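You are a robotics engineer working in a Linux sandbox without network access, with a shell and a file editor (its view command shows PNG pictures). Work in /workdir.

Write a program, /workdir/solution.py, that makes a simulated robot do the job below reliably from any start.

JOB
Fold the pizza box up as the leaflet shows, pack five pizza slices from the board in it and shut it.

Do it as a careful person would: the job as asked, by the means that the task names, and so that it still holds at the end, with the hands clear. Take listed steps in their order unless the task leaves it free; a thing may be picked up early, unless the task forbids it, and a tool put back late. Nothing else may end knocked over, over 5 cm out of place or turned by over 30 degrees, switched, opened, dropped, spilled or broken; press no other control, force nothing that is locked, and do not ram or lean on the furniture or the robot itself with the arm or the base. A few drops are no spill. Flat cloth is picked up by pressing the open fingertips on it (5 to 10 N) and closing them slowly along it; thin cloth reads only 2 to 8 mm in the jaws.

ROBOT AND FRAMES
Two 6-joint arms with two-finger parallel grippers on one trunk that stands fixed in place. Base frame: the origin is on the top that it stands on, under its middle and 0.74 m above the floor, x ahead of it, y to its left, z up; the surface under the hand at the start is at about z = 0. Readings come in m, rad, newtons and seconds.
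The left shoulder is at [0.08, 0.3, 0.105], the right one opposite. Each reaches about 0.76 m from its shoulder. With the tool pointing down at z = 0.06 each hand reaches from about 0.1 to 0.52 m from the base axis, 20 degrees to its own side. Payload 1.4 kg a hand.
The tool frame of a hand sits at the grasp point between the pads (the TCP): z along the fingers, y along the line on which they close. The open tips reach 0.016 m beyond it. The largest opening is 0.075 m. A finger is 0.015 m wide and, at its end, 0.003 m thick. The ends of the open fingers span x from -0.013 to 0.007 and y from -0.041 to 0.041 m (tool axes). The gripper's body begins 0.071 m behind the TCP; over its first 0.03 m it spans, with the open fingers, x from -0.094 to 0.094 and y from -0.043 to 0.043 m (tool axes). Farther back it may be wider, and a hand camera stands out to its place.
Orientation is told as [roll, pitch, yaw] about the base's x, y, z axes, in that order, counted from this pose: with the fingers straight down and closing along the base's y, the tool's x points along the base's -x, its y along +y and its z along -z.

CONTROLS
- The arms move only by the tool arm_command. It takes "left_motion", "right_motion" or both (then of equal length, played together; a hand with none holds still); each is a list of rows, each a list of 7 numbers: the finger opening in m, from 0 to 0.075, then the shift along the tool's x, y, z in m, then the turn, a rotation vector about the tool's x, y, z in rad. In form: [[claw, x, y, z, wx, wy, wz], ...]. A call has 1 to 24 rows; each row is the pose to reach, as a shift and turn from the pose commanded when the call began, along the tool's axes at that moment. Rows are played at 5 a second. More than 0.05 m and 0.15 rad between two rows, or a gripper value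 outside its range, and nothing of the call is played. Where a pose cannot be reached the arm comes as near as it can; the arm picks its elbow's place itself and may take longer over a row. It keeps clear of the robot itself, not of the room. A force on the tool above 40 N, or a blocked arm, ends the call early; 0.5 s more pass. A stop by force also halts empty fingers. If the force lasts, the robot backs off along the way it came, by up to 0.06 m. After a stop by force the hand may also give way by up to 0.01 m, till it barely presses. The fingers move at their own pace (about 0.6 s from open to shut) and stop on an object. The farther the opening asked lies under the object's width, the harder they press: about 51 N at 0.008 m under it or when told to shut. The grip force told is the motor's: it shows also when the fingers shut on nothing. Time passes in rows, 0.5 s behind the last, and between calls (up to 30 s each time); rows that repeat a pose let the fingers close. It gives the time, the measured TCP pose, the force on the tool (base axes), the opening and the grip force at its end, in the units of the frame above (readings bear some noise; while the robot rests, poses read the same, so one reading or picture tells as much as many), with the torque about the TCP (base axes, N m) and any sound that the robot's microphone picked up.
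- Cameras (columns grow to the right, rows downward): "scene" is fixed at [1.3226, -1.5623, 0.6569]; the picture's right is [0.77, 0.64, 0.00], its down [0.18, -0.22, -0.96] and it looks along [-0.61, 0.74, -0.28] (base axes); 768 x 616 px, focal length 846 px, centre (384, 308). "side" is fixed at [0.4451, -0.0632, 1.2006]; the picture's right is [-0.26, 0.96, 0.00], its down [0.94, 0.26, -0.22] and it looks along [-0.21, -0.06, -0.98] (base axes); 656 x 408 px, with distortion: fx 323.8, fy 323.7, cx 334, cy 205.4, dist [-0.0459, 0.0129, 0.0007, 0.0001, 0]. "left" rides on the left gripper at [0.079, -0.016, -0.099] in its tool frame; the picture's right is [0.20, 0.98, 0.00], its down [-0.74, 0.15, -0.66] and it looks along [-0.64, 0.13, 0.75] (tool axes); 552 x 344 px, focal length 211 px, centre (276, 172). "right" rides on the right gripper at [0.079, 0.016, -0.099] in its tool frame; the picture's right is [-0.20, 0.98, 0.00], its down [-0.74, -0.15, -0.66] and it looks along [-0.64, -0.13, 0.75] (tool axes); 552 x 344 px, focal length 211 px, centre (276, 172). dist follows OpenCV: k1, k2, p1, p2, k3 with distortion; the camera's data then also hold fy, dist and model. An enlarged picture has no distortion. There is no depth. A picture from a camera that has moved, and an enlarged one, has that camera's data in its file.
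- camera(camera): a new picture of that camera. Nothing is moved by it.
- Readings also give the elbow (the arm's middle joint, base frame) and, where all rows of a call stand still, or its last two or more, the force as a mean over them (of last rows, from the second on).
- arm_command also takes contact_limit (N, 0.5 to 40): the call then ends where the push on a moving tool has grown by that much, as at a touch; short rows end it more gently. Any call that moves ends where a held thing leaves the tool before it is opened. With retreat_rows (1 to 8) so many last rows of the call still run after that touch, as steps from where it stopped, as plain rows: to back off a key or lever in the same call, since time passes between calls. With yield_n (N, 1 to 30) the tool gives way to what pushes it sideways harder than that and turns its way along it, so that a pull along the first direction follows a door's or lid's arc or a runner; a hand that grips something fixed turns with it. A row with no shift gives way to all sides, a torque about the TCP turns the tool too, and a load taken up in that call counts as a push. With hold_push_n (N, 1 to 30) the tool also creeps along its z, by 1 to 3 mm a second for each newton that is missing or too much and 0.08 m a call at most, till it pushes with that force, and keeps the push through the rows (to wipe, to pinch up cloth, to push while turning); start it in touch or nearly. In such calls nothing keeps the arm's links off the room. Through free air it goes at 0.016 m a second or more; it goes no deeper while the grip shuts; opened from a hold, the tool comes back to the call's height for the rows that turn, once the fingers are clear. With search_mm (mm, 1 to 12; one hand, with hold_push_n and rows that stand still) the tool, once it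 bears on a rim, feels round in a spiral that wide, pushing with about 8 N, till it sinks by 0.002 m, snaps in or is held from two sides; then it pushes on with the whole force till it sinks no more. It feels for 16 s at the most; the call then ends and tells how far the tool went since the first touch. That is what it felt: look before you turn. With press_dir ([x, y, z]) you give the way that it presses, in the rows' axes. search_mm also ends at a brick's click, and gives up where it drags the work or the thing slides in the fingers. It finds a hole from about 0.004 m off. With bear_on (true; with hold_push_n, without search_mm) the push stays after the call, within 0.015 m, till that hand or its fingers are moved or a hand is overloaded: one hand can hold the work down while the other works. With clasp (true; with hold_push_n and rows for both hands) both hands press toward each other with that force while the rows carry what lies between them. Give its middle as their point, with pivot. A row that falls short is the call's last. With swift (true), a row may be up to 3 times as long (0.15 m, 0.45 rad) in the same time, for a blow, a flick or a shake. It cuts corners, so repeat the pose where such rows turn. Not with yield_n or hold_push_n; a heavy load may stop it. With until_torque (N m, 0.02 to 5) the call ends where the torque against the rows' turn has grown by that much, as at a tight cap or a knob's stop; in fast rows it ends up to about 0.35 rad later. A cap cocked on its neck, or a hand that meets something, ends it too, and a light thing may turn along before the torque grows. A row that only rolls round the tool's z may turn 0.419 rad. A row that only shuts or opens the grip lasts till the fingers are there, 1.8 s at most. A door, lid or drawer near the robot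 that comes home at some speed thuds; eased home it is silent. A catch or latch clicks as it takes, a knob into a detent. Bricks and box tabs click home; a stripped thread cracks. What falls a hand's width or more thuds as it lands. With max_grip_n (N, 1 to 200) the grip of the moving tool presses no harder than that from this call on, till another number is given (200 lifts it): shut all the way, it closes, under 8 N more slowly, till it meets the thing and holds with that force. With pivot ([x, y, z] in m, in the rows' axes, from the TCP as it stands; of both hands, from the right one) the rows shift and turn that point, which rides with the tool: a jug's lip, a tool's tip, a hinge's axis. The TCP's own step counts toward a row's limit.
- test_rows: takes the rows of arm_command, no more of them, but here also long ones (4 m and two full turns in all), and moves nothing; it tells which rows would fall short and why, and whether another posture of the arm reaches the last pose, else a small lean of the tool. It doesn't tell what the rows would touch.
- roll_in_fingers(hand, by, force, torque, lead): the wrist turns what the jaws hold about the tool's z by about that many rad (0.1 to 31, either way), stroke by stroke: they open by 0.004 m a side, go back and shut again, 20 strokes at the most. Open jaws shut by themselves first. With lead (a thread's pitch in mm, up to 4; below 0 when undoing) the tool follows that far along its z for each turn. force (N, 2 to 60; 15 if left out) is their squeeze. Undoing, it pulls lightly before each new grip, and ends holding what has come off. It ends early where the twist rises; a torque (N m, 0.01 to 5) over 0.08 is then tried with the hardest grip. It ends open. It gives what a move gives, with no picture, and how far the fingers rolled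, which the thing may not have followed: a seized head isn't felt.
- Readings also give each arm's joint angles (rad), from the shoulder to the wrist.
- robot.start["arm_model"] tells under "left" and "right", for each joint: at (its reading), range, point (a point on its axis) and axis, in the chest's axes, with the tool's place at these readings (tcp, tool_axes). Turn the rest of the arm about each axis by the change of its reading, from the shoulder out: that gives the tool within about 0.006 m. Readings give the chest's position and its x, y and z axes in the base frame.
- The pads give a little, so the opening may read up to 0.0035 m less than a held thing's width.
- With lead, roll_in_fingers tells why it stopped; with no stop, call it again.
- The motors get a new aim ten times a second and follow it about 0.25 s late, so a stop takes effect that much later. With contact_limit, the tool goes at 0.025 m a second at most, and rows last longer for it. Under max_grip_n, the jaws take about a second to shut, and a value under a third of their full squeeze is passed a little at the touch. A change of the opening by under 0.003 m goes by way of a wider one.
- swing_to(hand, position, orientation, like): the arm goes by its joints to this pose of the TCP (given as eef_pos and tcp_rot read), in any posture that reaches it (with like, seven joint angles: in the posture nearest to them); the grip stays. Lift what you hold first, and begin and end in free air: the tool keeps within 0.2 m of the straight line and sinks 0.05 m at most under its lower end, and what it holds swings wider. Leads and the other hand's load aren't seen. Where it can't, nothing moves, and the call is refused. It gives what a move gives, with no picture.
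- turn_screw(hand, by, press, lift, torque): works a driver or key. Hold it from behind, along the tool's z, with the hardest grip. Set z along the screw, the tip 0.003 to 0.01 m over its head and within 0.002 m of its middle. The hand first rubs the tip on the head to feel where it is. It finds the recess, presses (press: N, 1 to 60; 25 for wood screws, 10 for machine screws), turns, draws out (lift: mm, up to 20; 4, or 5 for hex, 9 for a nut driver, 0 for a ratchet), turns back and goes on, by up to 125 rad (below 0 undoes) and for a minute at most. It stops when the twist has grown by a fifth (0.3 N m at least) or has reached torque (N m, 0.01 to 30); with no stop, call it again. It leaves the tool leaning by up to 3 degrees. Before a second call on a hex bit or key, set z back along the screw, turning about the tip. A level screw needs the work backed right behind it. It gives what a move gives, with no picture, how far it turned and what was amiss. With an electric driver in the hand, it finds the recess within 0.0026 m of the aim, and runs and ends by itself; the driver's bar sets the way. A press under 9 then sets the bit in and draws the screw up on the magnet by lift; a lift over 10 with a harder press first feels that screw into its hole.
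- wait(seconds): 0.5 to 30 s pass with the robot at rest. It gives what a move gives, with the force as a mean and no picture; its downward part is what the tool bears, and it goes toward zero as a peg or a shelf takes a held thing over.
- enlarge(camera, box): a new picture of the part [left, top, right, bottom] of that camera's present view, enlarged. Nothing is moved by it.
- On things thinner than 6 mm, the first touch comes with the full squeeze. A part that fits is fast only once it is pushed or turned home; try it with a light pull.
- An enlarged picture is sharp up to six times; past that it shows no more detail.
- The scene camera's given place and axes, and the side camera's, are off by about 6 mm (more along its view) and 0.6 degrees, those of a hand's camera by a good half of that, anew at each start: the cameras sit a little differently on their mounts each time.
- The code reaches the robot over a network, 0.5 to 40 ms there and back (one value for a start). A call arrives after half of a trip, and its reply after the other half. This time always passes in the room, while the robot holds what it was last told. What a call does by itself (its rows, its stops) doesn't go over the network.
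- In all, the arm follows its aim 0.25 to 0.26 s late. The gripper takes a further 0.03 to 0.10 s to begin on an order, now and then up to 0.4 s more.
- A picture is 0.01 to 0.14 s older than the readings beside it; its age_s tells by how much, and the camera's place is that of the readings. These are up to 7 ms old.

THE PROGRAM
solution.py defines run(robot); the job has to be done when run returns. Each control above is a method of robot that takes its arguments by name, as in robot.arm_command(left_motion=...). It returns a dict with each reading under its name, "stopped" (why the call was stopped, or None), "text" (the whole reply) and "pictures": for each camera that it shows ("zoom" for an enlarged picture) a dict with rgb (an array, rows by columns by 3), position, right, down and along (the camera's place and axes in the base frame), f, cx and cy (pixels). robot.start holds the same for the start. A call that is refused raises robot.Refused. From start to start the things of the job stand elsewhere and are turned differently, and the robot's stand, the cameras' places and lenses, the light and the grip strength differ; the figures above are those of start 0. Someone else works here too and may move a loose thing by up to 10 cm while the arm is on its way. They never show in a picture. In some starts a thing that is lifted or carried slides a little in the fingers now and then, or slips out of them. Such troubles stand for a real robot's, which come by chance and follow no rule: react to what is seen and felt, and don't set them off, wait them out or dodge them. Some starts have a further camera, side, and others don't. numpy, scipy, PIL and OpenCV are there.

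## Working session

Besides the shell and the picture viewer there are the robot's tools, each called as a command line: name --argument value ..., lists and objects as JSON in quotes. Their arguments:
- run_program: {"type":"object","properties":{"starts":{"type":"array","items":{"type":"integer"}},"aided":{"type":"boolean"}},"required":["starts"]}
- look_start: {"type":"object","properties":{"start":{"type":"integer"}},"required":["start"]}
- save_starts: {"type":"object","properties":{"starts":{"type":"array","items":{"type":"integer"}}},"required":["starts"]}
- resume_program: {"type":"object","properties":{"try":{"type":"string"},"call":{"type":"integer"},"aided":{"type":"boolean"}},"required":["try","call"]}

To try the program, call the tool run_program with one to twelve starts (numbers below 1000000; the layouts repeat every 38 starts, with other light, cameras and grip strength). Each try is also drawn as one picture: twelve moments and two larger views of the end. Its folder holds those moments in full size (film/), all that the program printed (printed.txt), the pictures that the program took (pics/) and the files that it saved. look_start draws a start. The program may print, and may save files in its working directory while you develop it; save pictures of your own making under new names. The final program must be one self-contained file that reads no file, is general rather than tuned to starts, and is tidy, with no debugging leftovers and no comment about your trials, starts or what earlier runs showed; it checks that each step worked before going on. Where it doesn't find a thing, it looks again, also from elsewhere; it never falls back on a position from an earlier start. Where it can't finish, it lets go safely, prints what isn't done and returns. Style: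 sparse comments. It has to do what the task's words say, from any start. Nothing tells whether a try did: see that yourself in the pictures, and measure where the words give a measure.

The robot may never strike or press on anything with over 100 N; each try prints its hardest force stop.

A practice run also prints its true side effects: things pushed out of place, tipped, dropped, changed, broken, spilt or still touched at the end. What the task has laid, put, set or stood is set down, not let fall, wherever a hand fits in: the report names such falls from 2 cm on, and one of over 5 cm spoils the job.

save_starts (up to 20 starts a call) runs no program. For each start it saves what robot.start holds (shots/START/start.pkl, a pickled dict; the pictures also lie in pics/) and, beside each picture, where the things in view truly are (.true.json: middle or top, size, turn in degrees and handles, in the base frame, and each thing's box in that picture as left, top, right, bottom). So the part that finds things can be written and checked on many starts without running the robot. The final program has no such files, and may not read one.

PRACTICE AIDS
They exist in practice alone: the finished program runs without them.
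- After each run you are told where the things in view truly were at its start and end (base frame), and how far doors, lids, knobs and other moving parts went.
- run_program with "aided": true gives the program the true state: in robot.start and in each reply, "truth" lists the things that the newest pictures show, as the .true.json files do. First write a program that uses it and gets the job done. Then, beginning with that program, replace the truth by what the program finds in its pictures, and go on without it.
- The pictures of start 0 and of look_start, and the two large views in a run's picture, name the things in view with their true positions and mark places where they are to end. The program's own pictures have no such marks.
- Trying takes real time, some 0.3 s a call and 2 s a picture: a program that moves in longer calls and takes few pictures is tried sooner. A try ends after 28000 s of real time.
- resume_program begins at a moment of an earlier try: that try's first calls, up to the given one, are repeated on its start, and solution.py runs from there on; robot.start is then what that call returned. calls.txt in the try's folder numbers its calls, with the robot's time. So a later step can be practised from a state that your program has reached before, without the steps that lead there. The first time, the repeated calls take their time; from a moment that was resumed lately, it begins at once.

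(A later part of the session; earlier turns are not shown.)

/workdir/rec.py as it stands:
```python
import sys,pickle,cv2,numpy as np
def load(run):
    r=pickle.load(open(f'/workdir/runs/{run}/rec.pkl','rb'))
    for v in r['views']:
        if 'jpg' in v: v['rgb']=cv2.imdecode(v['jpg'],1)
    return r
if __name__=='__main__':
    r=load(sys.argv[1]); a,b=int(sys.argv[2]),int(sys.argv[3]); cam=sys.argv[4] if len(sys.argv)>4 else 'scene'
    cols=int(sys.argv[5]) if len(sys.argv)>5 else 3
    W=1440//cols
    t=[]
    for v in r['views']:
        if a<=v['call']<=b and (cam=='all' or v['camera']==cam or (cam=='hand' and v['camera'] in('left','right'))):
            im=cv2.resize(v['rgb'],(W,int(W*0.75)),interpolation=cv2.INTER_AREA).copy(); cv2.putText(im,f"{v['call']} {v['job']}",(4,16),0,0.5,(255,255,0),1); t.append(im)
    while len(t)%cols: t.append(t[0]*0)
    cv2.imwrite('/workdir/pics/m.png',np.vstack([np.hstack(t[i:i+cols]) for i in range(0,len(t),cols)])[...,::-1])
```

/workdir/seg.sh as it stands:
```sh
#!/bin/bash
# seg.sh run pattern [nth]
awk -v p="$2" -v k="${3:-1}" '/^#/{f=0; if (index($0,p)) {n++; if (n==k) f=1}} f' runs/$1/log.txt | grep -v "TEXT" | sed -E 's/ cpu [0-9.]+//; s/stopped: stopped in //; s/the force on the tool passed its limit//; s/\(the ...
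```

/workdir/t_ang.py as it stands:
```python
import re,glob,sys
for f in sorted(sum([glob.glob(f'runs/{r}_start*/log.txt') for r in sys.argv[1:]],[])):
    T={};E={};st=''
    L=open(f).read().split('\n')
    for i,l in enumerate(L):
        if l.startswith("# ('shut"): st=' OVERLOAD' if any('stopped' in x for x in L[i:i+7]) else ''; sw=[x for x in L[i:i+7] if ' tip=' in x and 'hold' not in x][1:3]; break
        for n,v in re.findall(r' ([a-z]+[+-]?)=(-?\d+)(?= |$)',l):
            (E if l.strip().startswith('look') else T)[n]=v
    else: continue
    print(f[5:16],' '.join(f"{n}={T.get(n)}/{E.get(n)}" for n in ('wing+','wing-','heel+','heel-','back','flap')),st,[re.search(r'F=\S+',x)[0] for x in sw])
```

```bash
cd /workdir && python3 t_ang.py 036 037 038 040 041 042 043 044 045; cat sim2d.py | head -120
```

```text
038_start1/ wing+=79/None wing-=82/None heel+=76/None heel-=65/None back=0/None flap=60/None  ['F=12,6,11']
038_start39 wing+=77/None wing-=77/None heel+=73/None heel-=76/None back=0/None flap=61/None  ['F=2,0,2', 'F=4,-6,8']
043_start1/ wing+=75/None wing-=78/None heel+=91/None heel-=54/None back=0/None flap=74/None  ['F=2,1,2', 'F=1,-0,0']
044_start52 wing+=76/None wing-=78/None heel+=90/None heel-=87/None back=20/None flap=79/None  ['F=-2,-4,-2', 'F=-2,-3,-1']
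044_start77 wing+=84/None wing-=80/None heel+=90/None heel-=93/None back=21/None flap=82/None  ['F=2,-1,3', 'F=-0,-2,8']
044_start81 wing+=82/None wing-=79/None heel+=87/None heel-=92/None back=19/None flap=83/None  OVERLOAD ['F=0,0,3', 'F=1,-1,1']
044_start87 wing+=86/None wing-=79/None heel+=91/None heel-=87/None back=21/None flap=79/None  ['F=0,-3,1', 'F=6,-5,9']
044_start90 wing+=81/None wing-=83/None heel+=92/None heel-=93/None back=21/None flap=83/None  ['F=4,2,2', 'F=-0,-0,2']
045_start39 wing+=90/None wing-=97/None heel+=88/None heel-=89/None back=21/None flap=81/None  ['F=1,-2,2', 'F=1,-1,2']
045_start41 wing+=90/None wing-=97/None heel+=87/None heel-=88/None back=20/None flap=86/None  ['F=2,-2,3', 'F=2,1,2']
045_start43 wing+=63/None wing-=90/None heel+=88/None heel-=91/None back=13/None flap=66/None  OVERLOAD ['F=-3,3,0']
045_start49 wing+=93/None wing-=96/None heel+=91/None heel-=87/None back=None/None flap=82/None  ['F=-3,2,-2', 'F=-3,2,-1']
045_start52 wing+=97/None wing-=90/None heel+=90/None heel-=88/None back=20/None flap=62/None  OVERLOAD ['F=-1,8,16']
045_start77 wing+=90/None wing-=93/None heel+=87/None heel-=90/None back=21/None flap=61/None  OVERLOAD ['F=1,-2,3']
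045_start90 wing+=94/None wing-=91/None heel+=92/None heel-=88/None back=18/None flap=75/None  OVERLOAD ['F=0,5,13']
"""Planar model of the lid's closing (my own approximation), vectorised over samples. Points are complex x+iz."""
import numpy as np
R=np.radians; D=np.degrees
def e(a): return np.exp(1j*a)
def dot(a,b): return (a*np.conj(b)).real
def lidpt(total,reach=0.112):
    return -0.079+0.0015j+0.0492*e(R(180-89))+reach*e(R(180-total))+0.0015*e(R(270-total))
WING=np.array([0.006,0.0078-0.0083j,0.0176-0.0195j,0.034-0.0324j,0.052-0.041j])
def run(script,rest,dzl=0,dzs=0,dxs=0,tilt=38,k=0.1,mu=1.0,mut=0.45,muc=0.5,W=3.3,speed=0.03,taper=11,lag=0.009):
    rest,dzl,dzs,dxs,tilt,k,mu,mut,W=[np.array(a,float) for a in np.broadcast_arrays(np.atleast_1d(rest),dzl,dzs,dxs,tilt,k,mu,mut,W)]
    n=len(rest); q=np.zeros((4,n)); q[1]=R(80); q[2]=R(60); q[3]=R(rest); v=0*q
    r=np.array([0*rest,0*rest+R(38),0*rest+R(26),R(rest)])
    I=np.array([0.15,1.5e-3,1.1e-3,8e-5])[:,None]; C=np.array([2,0.012,0.008,0.0012])[:,None]
    slip={}; dt=1e-3; K=1500; out=[]; anchor=np.zeros(n); give=np.zeros(n,complex)
    P=lidpt(146)+0j; S=0.11+0.04j
    for (tot,s,fwd) in [(146,None,0)]+script:
        P1=P if tot is None else lidpt(tot)+fwd; S1=S if s is None else s
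        N=int(max(np.mean(abs(P1-P)),np.mean(abs(S1-S)))/speed/dt)+1; first=not out
        for i in range(N+(500 if first else 150)):
            u=min(1,(i+1)/N); p=P+(P1-P)*u+1j*(dzl+lag); f=S+(S1-S)*u+dxs+1j*dzs+give
            A=q[0]-0.079+0.0015j; a1=np.pi-q[1]; B=A+0.0492*e(a1); a2=a1-q[2]; Cc=B+0.148*e(a2); a3=a2-q[3]; T=Cc+0.041*e(a3)
            Q=np.zeros((4,n)); load=[W.copy()]
            def add(pt,F,level,onbox=False):
                if not onbox: Q[0]+=F.real; load[0]=load[0]-F.imag
                for j,H in zip((1,2,3),(A,B,Cc)):
                    if j<=level: Q[j]-=(np.conj(pt-H)*F).imag
            def contact(name,pt,nrm,pen,tang,level,m,onbox=False):
                # nrm: direction of the force on the card; tang: card's travel along i*nrm relative to the other body
                Fn=K*np.maximum(pen,0); old=slip.get(name,tang); Ft=np.clip(K*(old-tang),-m*Fn,m*Fn); slip[name]=tang+Ft/K
                F=Fn*nrm+Ft*1j*nrm; add(pt,F,level,onbox); return F
            l=(p-B)*e(-a2); Fp=contact('p',p,-1j*e(a2),(0.0015-l.imag)*(l.real<0.15),-l.real,2,mu)
            c=f+0.003*e(R(90-tilt)); l=(c-Cc)*e(-a3)
            contact('s',c-0.003j*e(a3),-1j*e(a3),(0.0045-l.imag)*(l.real<0.041)*(l.real>0)*(l.imag>-0.002),-l.real,3,mu)
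            To=T+0.0015j*e(a3); up=e(R(90-tilt+taper)); l=(To-c)/up
            contact('f',To,1j*up,(0.003-l.imag)*(l.real>0)*(l.imag>-0.003),-l.real,3,np.where((l.real>0.007)&(tot is not None),2.0,mu))
            d=To-c; near=(l.real<=0)&(((c-Cc)*e(-a3)).real>=0.041)
            contact('c',To,d/abs(d),(0.003-abs(d))*near,0.003*np.angle(d*e(-R(180))),3,mu)
            l=(Cc+0.0015j*e(a3)-c)/up
            contact('e',Cc,1j*up,(0.003-l.imag)*(l.real>0)*(l.imag>-0.003),-l.real,2,mu)
            lo=e(R(90-tilt-taper)); Wc=q[0]+0.0705+0.0525j; l=(Wc-c)/lo
            Fw=contact('g',Wc,-1j*lo,(0.003+l.imag)*(l.real>0)*(l.imag<0.008),l.real,0,mu)
            l=c-q[0]
            Fw=Fw+contact('i',c,-1j+0*c,(0.0555-l.imag)*(l.real>0.0705)*(l.real<0.0805),-l.real,0,mu)
            give+=(-Fw/2000-give)*0.05
            l=To-q[0]; top=0.0525-l.imag; face=l.real-0.0705; outer=0.0805-l.real
            ins=(top>0)&(face>0)&(outer>0)
            contact('t',To,1j+0*To,top*ins*(top<face),-l.real,3,muc,True)
            contact('w',To,-1+0*To,face*ins*(top>=face),-l.imag,3,muc,True)
            H=q[0]-0.0743+0.0474j; l=(H-B)*e(-a2)
            seg=np.clip(np.searchsorted(-WING.imag,-l.imag)-1,0,3); w0=WING[seg]; t=WING[seg+1]-w0; t/=abs(t); ll=(l-w0)/t
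            Fh=contact('h',H,1j*t*e(a2),ll.imag*(l.imag<0)*(l.imag>-0.041),ll.real-np.array([0,-0.0085,-0.0234,-0.0443])[seg],2,muc,True)
            add(B+0.08*e(a2),-0.24j+0*To,2,True); add(Cc+0.02*e(a3),-0.05j+0*To,3,True)
            r[1:]=np.maximum(r[1:],0.59*(q[1:]-R(15))); r[3]=np.minimum(r[3],q[3]+R(35))
            Q[1:]-=k*(q[1:]-r[1:]); Q[1]-=3*np.maximum(0,q[1]-R(89))
            Ff=np.clip(3000*(anchor-q[0]),-mut*load[0],mut*load[0]); anchor=q[0]+Ff/3000; Q[0]+=Ff
            v+=(Q-C*v)/I*dt; q+=v*dt
        P,S=P1,S1
        out.append(dict(x=q[0]*1e3,back=D(q[1]),lid=D(q[2]),flap=D(q[3]),F=abs(Fp),tip=(To-q[0])*1e3))
    return out[1:]
def S(*pts): return [(None,complex(*p),0) for p in pts]
OLD=[(159,None,0)]+S((0.108,0.09),(0.088,0.083),(0.074,0.074),(0.064,0.071),(0.056,0.07))+[(167,None,0)]
NEW=[(159,None,0)]+S((0.113,0.112),(0.088,0.107),(0.078,0.094),(0.069,0.086),(0.06,0.083))+[(163,None,0)]+S((0.061,0.07))+[(167,None,0)]
def show(out,idx,i):
    return ' | '.join(f"x{o['x'][i]:.0f} b{o['back'][i]:.0f} l{o['lid'][i]:.0f} f{o['flap'][i]:.0f}"+(f" F{o['F'][i]:.0f}" if o['F'][i]>5 else '') for o in [out[j] for j in idx])+f" tip {out[-1]['tip'][i].real:.0f},{out[-1]['tip'][i].imag:.0f}"
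if __name__=='__main__':
    import itertools,time
    t=time.time()
    cases=list(itertools.product((0.06,0.1,0.16),(0.7,1.1),(64,79,92)))
    k,mu,rest=np.array(cases).T
    a=run(OLD,rest,k=k,mu=mu); b=run(NEW,rest,k=k,mu=mu)
    for i,c in enumerate(cases): print(c,'OLD',show(a,(0,5,6),i),'\n      NEW',show(b,(5,6,7,8),i))
    print(time.time()-t)
```

```bash
cd /workdir && diff sim2d.py sim2r.py | cut -c1-220 | head -50; grep -n "def shut_lid" -A48 runs/044_start52/solution.py | cut -c1-200
```

```text
6c6
< def lidpt(total,reach=0.112):
---
> def lidpt(total,reach=0.066):
9c9
< def run(script,rest,dzl=0,dzs=0,dxs=0,tilt=38,k=0.1,mu=1.0,mut=0.45,muc=0.5,W=3.3,speed=0.03,taper=11,lag=0.009):
---
> def run(script,rest,dzl=0,dzs=0,dxs=0,tilt=38,k=0.1,mu=1.0,mut=0.45,muc=0.5,W=3.3,speed=0.03,taper=11,lag=0.0,dxl=0,ff=3.5):
14c14
<     slip={}; dt=1e-3; K=1500; out=[]; anchor=np.zeros(n); give=np.zeros(n,complex)
---
>     slip={}; dt=1e-3; K=1500; out=[]; anchor=np.zeros(n); give=np.zeros(n,complex); gl=np.zeros(n,complex)
20c20
<             u=min(1,(i+1)/N); p=P+(P1-P)*u+1j*(dzl+lag); f=S+(S1-S)*u+dxs+1j*dzs+give
---
>             u=min(1,(i+1)/N); p=P+(P1-P)*u+1j*(dzl+lag)+gl; f=S+(S1-S)*u+dxs+1j*dzs+give
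31a32
>             rt=-0.0815+dxl+0.04j+gl.real-0.03*(1 if len(out)<2 else 1-u if len(out)==2 else 0); l=(rt-A)*e(-a1); Fr=contact('r',rt,-1j*e(a1),0.0015-l.imag,-l.real,1,0.0); gl+=((-(Fr+Fp).real/1000-1j*((Fr+Fp).imag+ff)/2
33c34
<             contact('s',c-0.003j*e(a3),-1j*e(a3),(0.0045-l.imag)*(l.real<0.041)*(l.real>0)*(l.imag>-0.002),-l.real,3,mu)
---
>             Fs=contact('s',c-0.003j*e(a3),-1j*e(a3),(0.0045-l.imag)*(l.real<0.041)*(l.real>0)*(l.imag>-0.002),-l.real,3,mu)
44c45
<             give+=(-Fw/2000-give)*0.05
---
>             give+=(-(Fw+Fs)/1500-give)*0.04
1184:def shut_lid(s, flip, first, tilts, lean):
1185-    """The rear finger swings the lid over; the front finger steers the flap in behind the front wall."""
1186-    def lid_spot(total, reach):
1187-        return apply(frames_at(lid_angles(total))['lid'], (-0.1282 - reach, s, 0))
1188-
1189-    def step(rear, tilt, width=OPEN, force=(0, 0, 0)):
1190-        R = turn(X, -flip * rad(lean)) @ turn(Y, -rad(tilt)) @ axes(-Z, flip * X)
1191-        return Step(tip_pose(rear, R, -flip * width / 2), width, force, rear)
1192-
1193-    def pushing(total, force=2, off=0.0):
1194-        tilt = np.interp(total, (40, 100, 150), (tilts[0], tilts[1], 0))
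1195-        rear = behind(lid_spot(total, 0.1495), lid_spot(total, np.interp(total, (60, 95), (0.123, 0.1))), toward(tilt))
1196-        rear -= np.interp(total, (0, 60), (0.012, 0)) * Z
1197-        return step(rear + max(0, 0.004 - rear[2]) * Z - off * X, tilt, force=force * toward(90 - total))
1198-
1199-    def steering(total, front, height):
1200-        rear = lid_spot(total, 0.1)
1201-        d = vec(front, s, height) - rear
1202-        return step(rear, deg(math.atan2(d[2], d[0])), np.linalg.norm(d), (-2, 0, -2))
1203-
1204-    near, top = pushing(first, 0, 0.02), lid_spot(181, 0.1)
1205-    return Way(Move(Step(shifted(near.T, -0.05 * near.T[:3, 2]), OPEN)),
1206-               Move(near, rest=1),
1207-               Move(*map(pushing, span(first, 118, 6)), pace=0.02, leaves=lid_angles(118)),
1208-               Move(*map(pushing, span(118, 155, 6)[1:]), pace=0.015, alone=True),
1209-               Move(steering(157, 0.085, 0.07), steering(159, 0.072, 0.066), steering(160, 0.061, 0.066), pace=0.005, rest=2),
1210-               Move(steering(165, 0.061, 0.061), steering(169, 0.064, 0.059), pace=0.004, rest=1),
1211-               Move(step(lid_spot(170, 0.1), 0, force=-3 * Z), step(top, 0, force=-8 * Z), pace=0.004, rest=OPT.get('stay', 25)),
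1212-               Move(step(top + 0.012 * Z, 0), pace=0.003, rest=2),
1213-               Move(step(top + 0.05 * Z, 0), leaves=lid_angles(180)),
1214-               cost=abs(lean) / 40 + abs(s) * 10 + (25 - tilts[0]) / 40, sweep=lid_sweep(118))
1215-
1216-
1217-BOARD = vec(0.1175, 0.15, 0.012)
1218-FEET = [(flat_pose(0.06, y, 0), vec(0.042, 0.102, 0.05)) for y in (0.3, -0.3)] + [(np.eye(4), vec(0.055, 0.055, 0.07))]
1219-SLICE = vec(0.021, 0.0525, 0.02)
1220-
1221-
1222-def outside(frame, half, xy):
1223-    """The distance of points from a rectangle on the table; below zero inside it."""
1224-    d = np.abs((xy[..., :2] - frame[:2, 3]) @ frame[:2, :2]) - half[:2]
1225-    return np.linalg.norm(np.maximum(d, 0), axis=-1) + np.minimum(d.max(-1), 0)
1226-
1227-
1228-class Site:
1229-    """The table and what stands on it besides the box."""
1230-
1231-    def __init__(self, table, half, board, slices):
1232-        self.table, self.half, self.board, self.slices = table, half, board, slices
```

```bash
cd /workdir && for r in 047_start0 047_start10 047_start12 047_start14 047_start17 047_start19 047_start2 047_start3 047_start44 047_start5; do echo $r; ./seg.sh $r "'shut'" 1 | grep -E "lid=|flap=|sees" | sed -E 's/.* F=[-0-9]+,[-0-9]+,([-0-9]+) g=[0-9]+/F\1/; s/box=[^t]*t[0-9]+//; s/err.*//' | tr -s ' ' | tr '\n' '|' | cut -c1-420; echo; done
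```

```text
047_start0
F3 lid=24|F4 lid=66|F2 flap=112|F22 flap=101 lid=71|F2 flap=74 lid=79| look 300,-140,92 |

047_start10

047_start12
F3 lid=25|F2 lid=69|F2 flap=114 lid=75|F4 flap=110 lid=83|F3 flap=92|F21 flap=89 lid=93|F-1 lid=90|F-1 lid=66| look 301,-187,97 |

047_start14
F0 lid=24|F3 lid=66|F3 flap=111|F21 flap=100 lid=71|F7 flap=28 lid=78|F24 flap=9 lid=88|F-1 flap=35|F-1 flap=38 lid=64| look 222,-70,102 |

047_start17
F2 lid=25|F3 lid=67|F1 flap=116 lid=71|F5 flap=120 lid=81|F1 flap=92|F18 lid=92|F-1 flap=90 lid=88|F-0 lid=65| look 272,-165,94 |

047_start19
F2 lid=27|F4 lid=67|F3 flap=115|F4 flap=117 lid=81|F2 flap=95|F15 back=88 lid=95|F-1 lid=89|F-1 lid=67| look 284,-173,86 |

047_start2
 look 316,-204,84 |

047_start3
F1 lid=26|F2 lid=68|F0 flap=113 lid=71|F3 flap=106 lid=82|F2 flap=93|F18 lid=92|F-1 flap=91 lid=88|F-0 lid=67| look 266,64,128 |

047_start44

047_start5
```

```bash
cd /workdir && python3 - <<'E'
import cv2,numpy as np
from rec import load
t=[]
for run,a,b in (('049_start25',640,999),('049_start47',700,999),('049_start20',830,900),('049_start24',850,930)):
    r=load(run); vs=[v for v in r['views'] if a<=v['call']<=b and v['camera'] in('left','right')][:4]
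    for v in vs[:2]+vs[2:4]:
        im=cv2.resize(v['rgb'],(460,287),interpolation=cv2.INTER_AREA).copy(); f=v['truth']['folds']; cv2.putText(im,f"{run[9:]} {v['call']} {v['camera']} lid {f['lid']:.0f} flap {f['flap']:.0f}",(4,16),0,0.5,(255,255,0),1); t.append(im)
cv2.imwrite('pics/m.png',np.vstack([np.hstack(t[i:i+4]) for i in range(0,len(t),4)])[...,::-1])
E
sed -n 64,404p src/world.py
```

```text
class World:
    """A running estimate of the box's place and folds, and of the errors of the arms and cameras."""

    ARM = [0.005] * 3 + [0.015] * 3 + [0.015] * 3 + [0.05] * 3 + [0.002, 0.003, 0.006, 0.004] + [0.004] * 2
    LENS = [0.003] * 3 + [0.005] * 3
    FIXED = [0.01] * 3 + [0.012] * 3
    SLIP = vec(0.0005, 0.0005, 0.0005, 0.002, 0.002, 0.002)

    def __init__(self, start):
        self.chain = {h: Chain(start, h) for h in HANDS}
        parts = {'box': [0.0] * 6, 'folds': [0.0] * len(FOLDS), 'scene': self.FIXED, 'side': self.FIXED}
        for h in HANDS:
            parts[h + ' arm'], parts[h] = self.ARM, self.LENS
        ends = np.cumsum([len(p) for p in parts.values()])
        self.part = {k: np.arange(e - len(p), e) for (k, p), e in zip(parts.items(), ends)}
        self.x = np.zeros(ends[-1])
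        self.P = np.diag(np.concatenate(list(parts.values())) ** 2)

    def box(self, x=None):
        b = (self.x if x is None else x)[self.part['box']]
        return flat_pose(b[0], b[1], b[2]) @ nudge([0, 0, b[3], b[4], b[5], 0])

    def folds(self, x=None):
        return dict(zip(FOLDS, (self.x if x is None else x)[self.part['folds']]))

    def fold(self, name):
        return self.x[self.index(name)]

    def index(self, name):
        return self.part['folds'][FOLDS.index(name)]

    def assume(self, i, value, spread):
        self.x[i] = value
        self.P[i, :] = self.P[:, i] = 0
        self.P[i, i] = np.square(spread)

    def state(self, views=()):
        return self.x.copy(), self.P.copy(), [(view, view.slip) for view in views]

    def restore(self, state):
        self.x, self.P = state[0].copy(), state[1].copy()
        for view, slip in state[2]:
            view.slip = slip

    def put_box(self, T, shift=0.01, twist=0.03):
        self.assume(self.part['box'], [T[0, 3], T[1, 3], yaw_of(T), 0, 0, 0], [shift, shift, twist, 0, 0, 0])

    def bend(self, degrees, spread):
        for name, angle in degrees.items():
            self.assume(self.index(name), rad(angle), spread)

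    def latch(self):
        for name, angle in LOCKED.items():
            self.assume(self.index(name), rad(angle), 0.05 if name in ('rim', 'inner') else 0.008)

    def loosen(self, shift, twist):
        i = self.part['box'][:3]
        self.P[i, i] += np.square([shift, shift, twist])

    def joint_error(self, hand, tau, x):
        e = x[self.part[hand + ' arm']]
        d = e[6:12].copy()
        d[1:5] += e[12:16] * (tau[1:5] - (6, 3.5, 0, 0))
        d[3:5] += e[16:18] * np.tanh(tau[3:5] / 0.05)
        return d

    def tool(self, hand, reply, x=None, tau=None):
        """Where the tool truly is at these readings."""
        x = self.x if x is None else x
        chain, q = self.chain[hand], read_joints(reply, hand)
        tau = weight_torques(chain, q) if tau is None else tau
        true = nudge(x[self.part[hand + ' arm']]) @ chain.forward(q + self.joint_error(hand, tau, x))
        return true @ inv(chain.forward(q)) @ read_pose(reply, hand)

    def felt(self, hand, reply, spot, height, spread):
        """Takes in that this spot of the tool bears on something of known height."""
        z = apply(self.tool(hand, reply), spot)[2]
        J = np.zeros(len(self.x))
        for i in self.part[hand + ' arm']:
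            x = self.x.copy()
            x[i] += 1e-5
            J[i] = (apply(self.tool(hand, reply, x), spot)[2] - z) / 1e-5
        gain = self.P @ J / (J @ self.P @ J + spread ** 2)
        self.x = self.x + gain * (height - z)
        self.P = self.P - np.outer(gain, J @ self.P)

    def motor_joints(self, hand, Ts):
        """The joint readings at which the tool truly is at these poses."""
        chain = self.chain[hand]
        q = chain.joints(inv(nudge(self.x[self.part[hand + ' arm']])) @ np.asarray(Ts))[0]
        return np.array([a - self.joint_error(hand, weight_torques(chain, a), self.x) for a in q])

    def reach(self, hand, Ts):
        """The posture at each of these true poses, and the room that the arm has there."""
        error = self.joint_error(hand, vec(0, 6, 3.5, 0, 0, 0), self.x)
        q, room = self.chain[hand].joints(Ts, error)
        return q + error, room

    def eye(self, view, x=None, slip=None):
        x = self.x if x is None else x
        slip = view.slip if slip is None else slip
        error = nudge(x[self.part[view.camera]])
        if view.camera not in HANDS:
            return view.told @ error @ nudge(slip * 0.2)
        mount = inv(read_pose(view.reply, view.camera)) @ view.told
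        return self.tool(view.camera, view.reply, x) @ nudge(slip) @ mount @ error

    def robot_mask(self, view):
        if view.hidden is None:
            view.hidden = self.draw_robot(view)
        return view.hidden

    def draw_robot(self, view):
        eye = self.eye(view)
        hulls = [capsule_hull(*c) for c in POST]
        for h in HANDS:
            tool = self.tool(h, view.reply)
            pieces = finger_pieces(view.reply[h + '_width']) + [RAIL]
            capsules = arm_capsules(self.chain[h], read_joints(view.reply, h))
            if h == view.camera:
                capsules = capsules[:3]
            else:
                pieces += [MOTOR, MOUNT]
            hulls += [apply(tool, p) for p in pieces] + [capsule_hull(*c) for c in capsules]
        mask = np.zeros(view.gray.shape, np.uint8)
        for points in hulls:
            depth = (points - eye[:3, 3]) @ eye[:3, 2] - 0.02
            front, behind = np.nonzero(depth > 0)[0], np.nonzero(depth <= 0)[0]
            if not len(front):
                continue
            cuts = [points[i] + (points[j] - points[i]) * depth[i] / (depth[i] - depth[j]) for i in front for j in behind]
            uv = view.project(eye, np.array(list(points[front]) + cuts))[0]
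            cv2.fillConvexPoly(mask, cv2.convexHull(np.clip(uv, -2e4, 2e4).astype(np.int32)), 1)
        return cv2.dilate(mask, np.ones((7, 7), np.uint8)).astype(np.float32)

    def frames(self, x=None, angles=None):
        folds = self.folds(x) if angles is None else dict(zip(FOLDS, angles.T))
        return self.box(x) @ np.stack(np.broadcast_arrays(*panel_frames(folds).values()), -3)

    def marks(self, view, known=NAMES, angles=None, shown=None):
        """The edge points that this view should show of the known panels, for each case of fold angles."""
        angles = self.x[self.part['folds']][None] if angles is None else angles
        eye, frames = self.eye(view), self.frames(angles=angles)
        local = np.einsum('cpji,cpj->cpi', frames[..., :3, :3], eye[:3, 3] - frames[..., :3, 3])
        solid = np.isin(NAMES, known) & ~np.isin(NAMES, enclosed(self.folds()))
        shown = solid[MARK_PANEL] & solid[MARK_FOLD + 1] & (True if shown is None else shown)
        case, index = np.nonzero(np.tile(shown, (len(angles), 1)))
        panel, fold = MARK_PANEL[index], MARK_FOLD[index]
        upper, angle, cut = local[case, panel, 2] > THICK / 2, angles[case, fold], fold < 0
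        ridge, valley = (~cut & upper & (panel == fold + 1) & bent for bent in (angle < 0.2, (angle > 0.6) & (angle < 2)))
        inset = valley * THICK / 2 * np.tan(np.minimum(angle, 2) / 2)
        place = np.column_stack([MARK_XY[index] - MARK_NORMAL[index] * inset[:, None], upper * THICK])
        ray = local[case, panel] - place
        ray /= np.linalg.norm(ray, axis=1, keepdims=True)
        T = frames[case, panel]
        points = np.einsum('nij,nj->ni', T[:, :3, :3], place) + T[:, :3, 3]
        uv, depth = view.project(eye, points)
        facing = (ray[:, :2] * MARK_NORMAL[index]).sum(1)
        keep = (cut | ridge | valley | (~upper & (angle > 0.9))) & (depth > 0.03) & view.within(uv, -20)
        keep &= (np.abs(ray[:, 2]) > 0.1) | (cut & (facing > 0.3))
        for i in np.nonzero(solid)[0]:
            k = np.nonzero(keep & (panel != i))[0]
            p = np.einsum('nji,nj->ni', frames[case[k], i, :3, :3], points[k] - frames[case[k], i, :3, 3])
            a, b = p[:, 2] - THICK / 2, local[case[k], i, 2] - THICK / 2
            through = np.nonzero(a * b < 0)[0]
            s = (a[through] / (a - b)[through])[:, None]
            keep[k[through[inside(PANELS[NAMES[i]]['outline'], p[through, :2] * (1 - s) + local[case[k[through]], i, :2] * s)]]] = False
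        index, points, uv, T = index[keep], points[keep], uv[keep], T[keep]
        out = np.einsum('nij,nj->ni', T[:, :3, :2], MARK_NORMAL[index])
        along = view.project(eye, points + 0.001 * np.cross(T[:, :3, 2], out))[0] - uv
        scale = np.linalg.norm(along, axis=1) + 1e-9
        normal = along[:, ::-1] * (1, -1) / scale[:, None]
        width = ((view.project(eye, points + 0.001 * out)[0] - uv) * normal).sum(1)
        band = facing[keep] * THICK * view.f / depth[keep]
        far = view.project(eye, points + T[:, :3, 2] * (THICK - 2 * place[keep, 2:]))[0] - uv
        normal *= np.sign(np.where(band > 0.5, (far * normal).sum(1), width))[:, None]
        return dict(case=case[keep], index=index, place=place[keep], uv=uv, normal=normal, width=np.abs(width),
                    weight=np.minimum(1, scale), ridge=ridge[keep], cut=cut[keep], band=band)

    def evidence(self, view, m, reach):
        """How much each place across each mark looks like that edge, in half pixels; and where it can't be seen."""
        pad = 24
        steps = np.arange(-2 * reach - pad, 2 * reach + pad + 1) / 2
        line = m['uv'][:, None] + m['normal'][:, None] * steps[:, None]
        along = m['normal'][:, None, ::-1] * (1, -1)
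        profile = np.mean([view.sample(view.gray, line + k * along) for k in (-2, 0, 2)], 0)
        blind = ndimage.maximum_filter1d(np.isnan(profile) | (view.sample(self.robot_mask(view), line, 1) > 0), 7)
        profile = np.nan_to_num(profile, nan=4.0)
        slope = 2 * ndimage.gaussian_filter1d(profile, 1.5, order=1)
        rising = np.where(m['cut'] & (m['band'] > 1), 0.0, np.where(m['cut'], 0.6, 0.8))[:, None]
        strength = np.maximum(np.tanh(-slope / 0.09), rising * np.tanh(slope / 0.09)) ** 2
        peak = np.abs(slope)
        for sigma, rows in ((2.5, m['width'] < 0.9), (4.5, (m['width'] >= 0.9) & (m['width'] < 1.6)), (7.0, m['width'] >= 1.6)):
            rows = rows & m['ridge']
            dip = ndimage.gaussian_filter1d(profile[rows] - profile[rows].mean(1, keepdims=True), sigma, order=2) * sigma ** 2
            even = np.abs(ndimage.gaussian_filter1d(profile[rows], sigma, order=1) * sigma) < 0.04
            strength[rows] = 0.5 * np.tanh(np.maximum(dip, 0) / 0.02) ** 2 * (dip < 0.07) * even
            peak[rows] = dip
        strength *= np.clip(0.3 + 10 * self.tan(view, m, line), 0.2, 1) ** (m['cut'] & (m['band'] > 1))[:, None]
        strength *= (peak >= np.roll(peak, 1, 1)) & (peak > np.roll(peak, -1, 1)) & ~blind
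        return strength[:, pad:-pad], blind[:, pad:-pad]

    @staticmethod
    def tan(view, m, line):
        """How much warmer than its surroundings the strip is where each mark's cut face would show."""
        near, face, far = (view.sample(view.warm, line + (m['normal'] * d[:, None])[:, None])
                           for d in (0 * m['band'] - 2.5, m['band'] / 2, m['band'] + 2.5))
        return np.nan_to_num(face - (near + far) / 2)

    def odds(self, view, m, reach=1, fresh=1.0):
        """The log odds that each mark has an edge within so many pixels; zero where it can't be seen."""
        if not len(m['uv']):
            return np.zeros(0)
        steps = np.arange(-reach, reach + 1)
        line = m['uv'][:, None] + m['normal'][:, None] * steps[:, None]
        g, n = view.sample(view.gradient, line), m['normal'][:, None]
        across, along = (g * n).sum(2), g[..., 0] * n[..., 1] - g[..., 1] * n[..., 0]
        edge = np.clip(1.7 * np.log(np.maximum(-across, 0.7 * across) / (np.abs(along) + 0.02) + 1e-3) - 1.1, -2, 2 * fresh)
        face = np.clip(40 * (self.tan(view, m, line) - 0.04), -1.5, 2)
        odds = np.where((m['cut'] & (m['band'] > 0.8))[:, None], 0.5 * edge + face, edge) - 0.5 * (steps / reach) ** 2 - 0.1 * reach
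        seen = view.sample(self.robot_mask(view), line, 1).max(1) == 0
        return np.nan_to_num(odds.max(1)) * seen * m['weight'] * ~m['ridge']

    scores = {}

    def merit(self, view, known=NAMES):
        """Above zero if the view bears the estimate out."""
        m = self.marks(view, known)
        odds = self.odds(view, m)
        return (odds - 0.2 * np.abs(odds)).sum() - 8

    def agreement(self, views, known=NAMES):
        """For each panel, the summed log odds of its edges."""
        return sum(np.bincount(MARK_PANEL[m['index']], self.odds(view, m), len(NAMES)) for view in views for m in [self.marks(view, known)])

    def read(self, views, names, cases, prior, known):
        """Sets these folds to the case that suits the pictures best. Gives how sure that is, from 0 to 1."""
        angles = np.tile(self.x[self.part['folds']], (len(cases), 1))
        angles[:, [FOLDS.index(name) for name in names]] = cases
        moving = np.isin(MARK_PANEL, [NAMES.index(name) for name in branch(*names)]) & (MARK_FOLD != FOLDS.index(names[0]))
        thin = 1 if len(names) == 1 else 3
        score, panel = np.zeros(len(cases)), PANELS[names[0]]
        middle = panel['point'] + np.abs(panel['axis']) * np.r_[panel['outline'].mean(0), 0]
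        hinge = apply(self.frames()[NAMES.index(panel['parent'])], [middle, middle + 0.01 * panel['axis']])
        for view in views:
            m = self.marks(view, known, angles, moving & (np.arange(len(moving)) % thin == 0))
            (a, b), depth = view.project(self.eye(view), hinge)
            apart = np.abs((m['uv'] - a) @ unit((b - a)[::-1] * (1, -1))) / (0.003 * view.f / max(0.05, depth[0]) + thin)
            score += np.bincount(m['case'], self.odds(view, m, thin, np.clip(apart[:, None] - 0.7, 0, 1)), len(cases))
        belief = 0.35 * score + prior
        best = np.argmax(belief)
        belief = np.exp(belief - belief[best])
        near = np.abs(np.cumsum(cases - cases[best], 1)).max(1) < 0.1 * thin ** 0.5
        self.assume([self.index(name) for name in names], cases[best], 0.025 * thin)
        self.last = score[best]
        return belief[near].sum() / belief.sum() * np.clip(score[best] / 15, 0, 1)

    def slopes(self, view, m):
        """How far each mark moves across its edge per unit of each unknown, and of the view's own slip."""
        def pixels(frames, eye):
            T = frames[MARK_PANEL[m['index']]]
            points = np.einsum('nij,nj->ni', T[:, :3, :3], m['place']) + T[:, :3, 3]
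            return (view.project(eye, points)[0] * m['normal']).sum(1)

        frames, eye = self.frames(), self.eye(view)
        now = pixels(frames, eye)
        J = np.zeros((len(now), len(self.x) + 6))
        shape = np.r_[self.part['box'], self.part['folds']]
        for i in np.r_[shape, self.part[view.camera], self.part.get(view.camera + ' arm', [])].astype(int):
            if self.P[i, i] > 0:
                x = self.x.copy()
                x[i] += 1e-5
                J[:, i] = ((pixels(self.frames(x), eye) if i in shape else pixels(frames, self.eye(view, x))) - now) / 1e-5
        for i, d in enumerate(np.eye(6)):
            J[:, len(self.x) + i] = (pixels(frames, self.eye(view, slip=view.slip + 1e-5 * d)) - now) / 1e-5
        return J

    def fit(self, views, known=NAMES):
        """Moves the estimate to where the pictures show the card's edges. Gives the share of them found."""
        n, x0 = len(self.x), self.x.copy()
        value, basis = np.linalg.eigh(self.P)
        root = linalg.block_diag((basis * np.sqrt(np.maximum(value, 0)))[:, value > 1e-14], *[np.diag(self.SLIP)] * len(views))
        z = np.zeros(root.shape[1])
        rng = np.random.default_rng(0)
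        for stage, (most, thin, least) in enumerate(((70, 3, 1.5), (12, 2, 0.5), (5, 1, 0.05))):
            shown = np.arange(len(MARK_XY)) % thin == 0
            sets = [(k, v, m) for k, v in enumerate(views) for m in [self.marks(v, known, shown=shown)] if len(m['index']) > 2]
            if not sets:
                self.x = x0
                return 0.0
            rows = []
            for k, v, m in sets:
                J = self.slopes(v, m)
                rows.append(J[:, :n] @ root[:n] + J[:, n:] @ root[n + 6 * k:n + 6 * k + 6])
            A = np.vstack(rows)
            spread = np.percentile(np.linalg.norm(A, axis=1), 90)
            reach = int(np.clip(3 * spread, 5, most))
            strength, blind = (np.vstack(a) for a in zip(*[self.evidence(v, m, reach) for _, v, m in sets]))
            weight = thin * np.concatenate([m['weight'] for _, _, m in sets])
            power, vt = np.linalg.eigh(A.T @ A)
            vt = vt.T[power > least ** 2]
            tries = 1 if stage == 2 else int(np.clip(2 * reach, 8, 120))
            start = rng.normal(size=(tries, len(vt))) * min(0.9, reach / spread / 3)
            start[0] = 0
            step, H, found, at = self.climb(A @ vt.T, strength, weight, reach, vt @ z, start)
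            z = z + vt.T @ step
            self.x = x0 + root[:n] @ z
            for k, v in enumerate(views):
                v.slip = root[n + 6 * k:n + 6 * k + 6] @ z
        weight = weight * ~blind[np.arange(len(at)), at] * np.concatenate([~m['ridge'] for _, _, m in sets])
        share = (weight * found).sum() / (weight.sum() + 5)
        if share < 0.3:
            self.x = x0
            for v in views:
                v.slip = np.zeros(6)
        else:
            gain = root[:n] @ vt.T
            self.P = self.P - gain @ (np.eye(len(H)) - np.linalg.inv(H)) @ gain.T
        return share

    @staticmethod
    def climb(A, strength, weight, reach, z, steps):
        places = np.arange(-2 * reach, 2 * reach + 1) / 2
        rows, pairs = np.arange(len(A)), (A[:, :, None] * A[:, None]).reshape(len(A), -1).astype(np.float32)
        for blur in np.geomspace(max(1.2, reach / 5), 0.9 if reach < 8 else 1.5, 4):
            kernel = np.exp(-0.5 * (np.arange(-int(6 * blur), int(6 * blur) + 1) / 2 / blur) ** 2)
            mass, moment = (np.abs(cv2.filter2D(a, -1, kernel[None], borderType=0)) for a in (strength, strength * (places + reach)))
            moment -= reach * mass
            for _ in range(4):
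                at = np.clip(np.round(2 * (steps @ A.T + reach)).astype(int), 0, len(places) - 1)
                a = mass[rows, at]
                pull = weight * a / (a + 0.15) * 0.25 / blur ** 2
                H = (pull.astype(np.float32) @ pairs).reshape(len(steps), len(z), len(z)) + np.eye(len(z))
                steps = np.linalg.solve(H, ((pull * moment[rows, at] / (a + 1e-9)) @ A - z)[..., None])[..., 0]
            score = 0.5 * (weight * np.minimum(a, 1)).sum(1) - 0.5 * ((z + steps) ** 2).sum(1)
            order = np.argsort(-score)[:max(3, len(steps) // 2)]
            steps = steps[order]
        best = order[0]
        return steps[0], H[best], np.minimum(a[best], 1), at[best]
```

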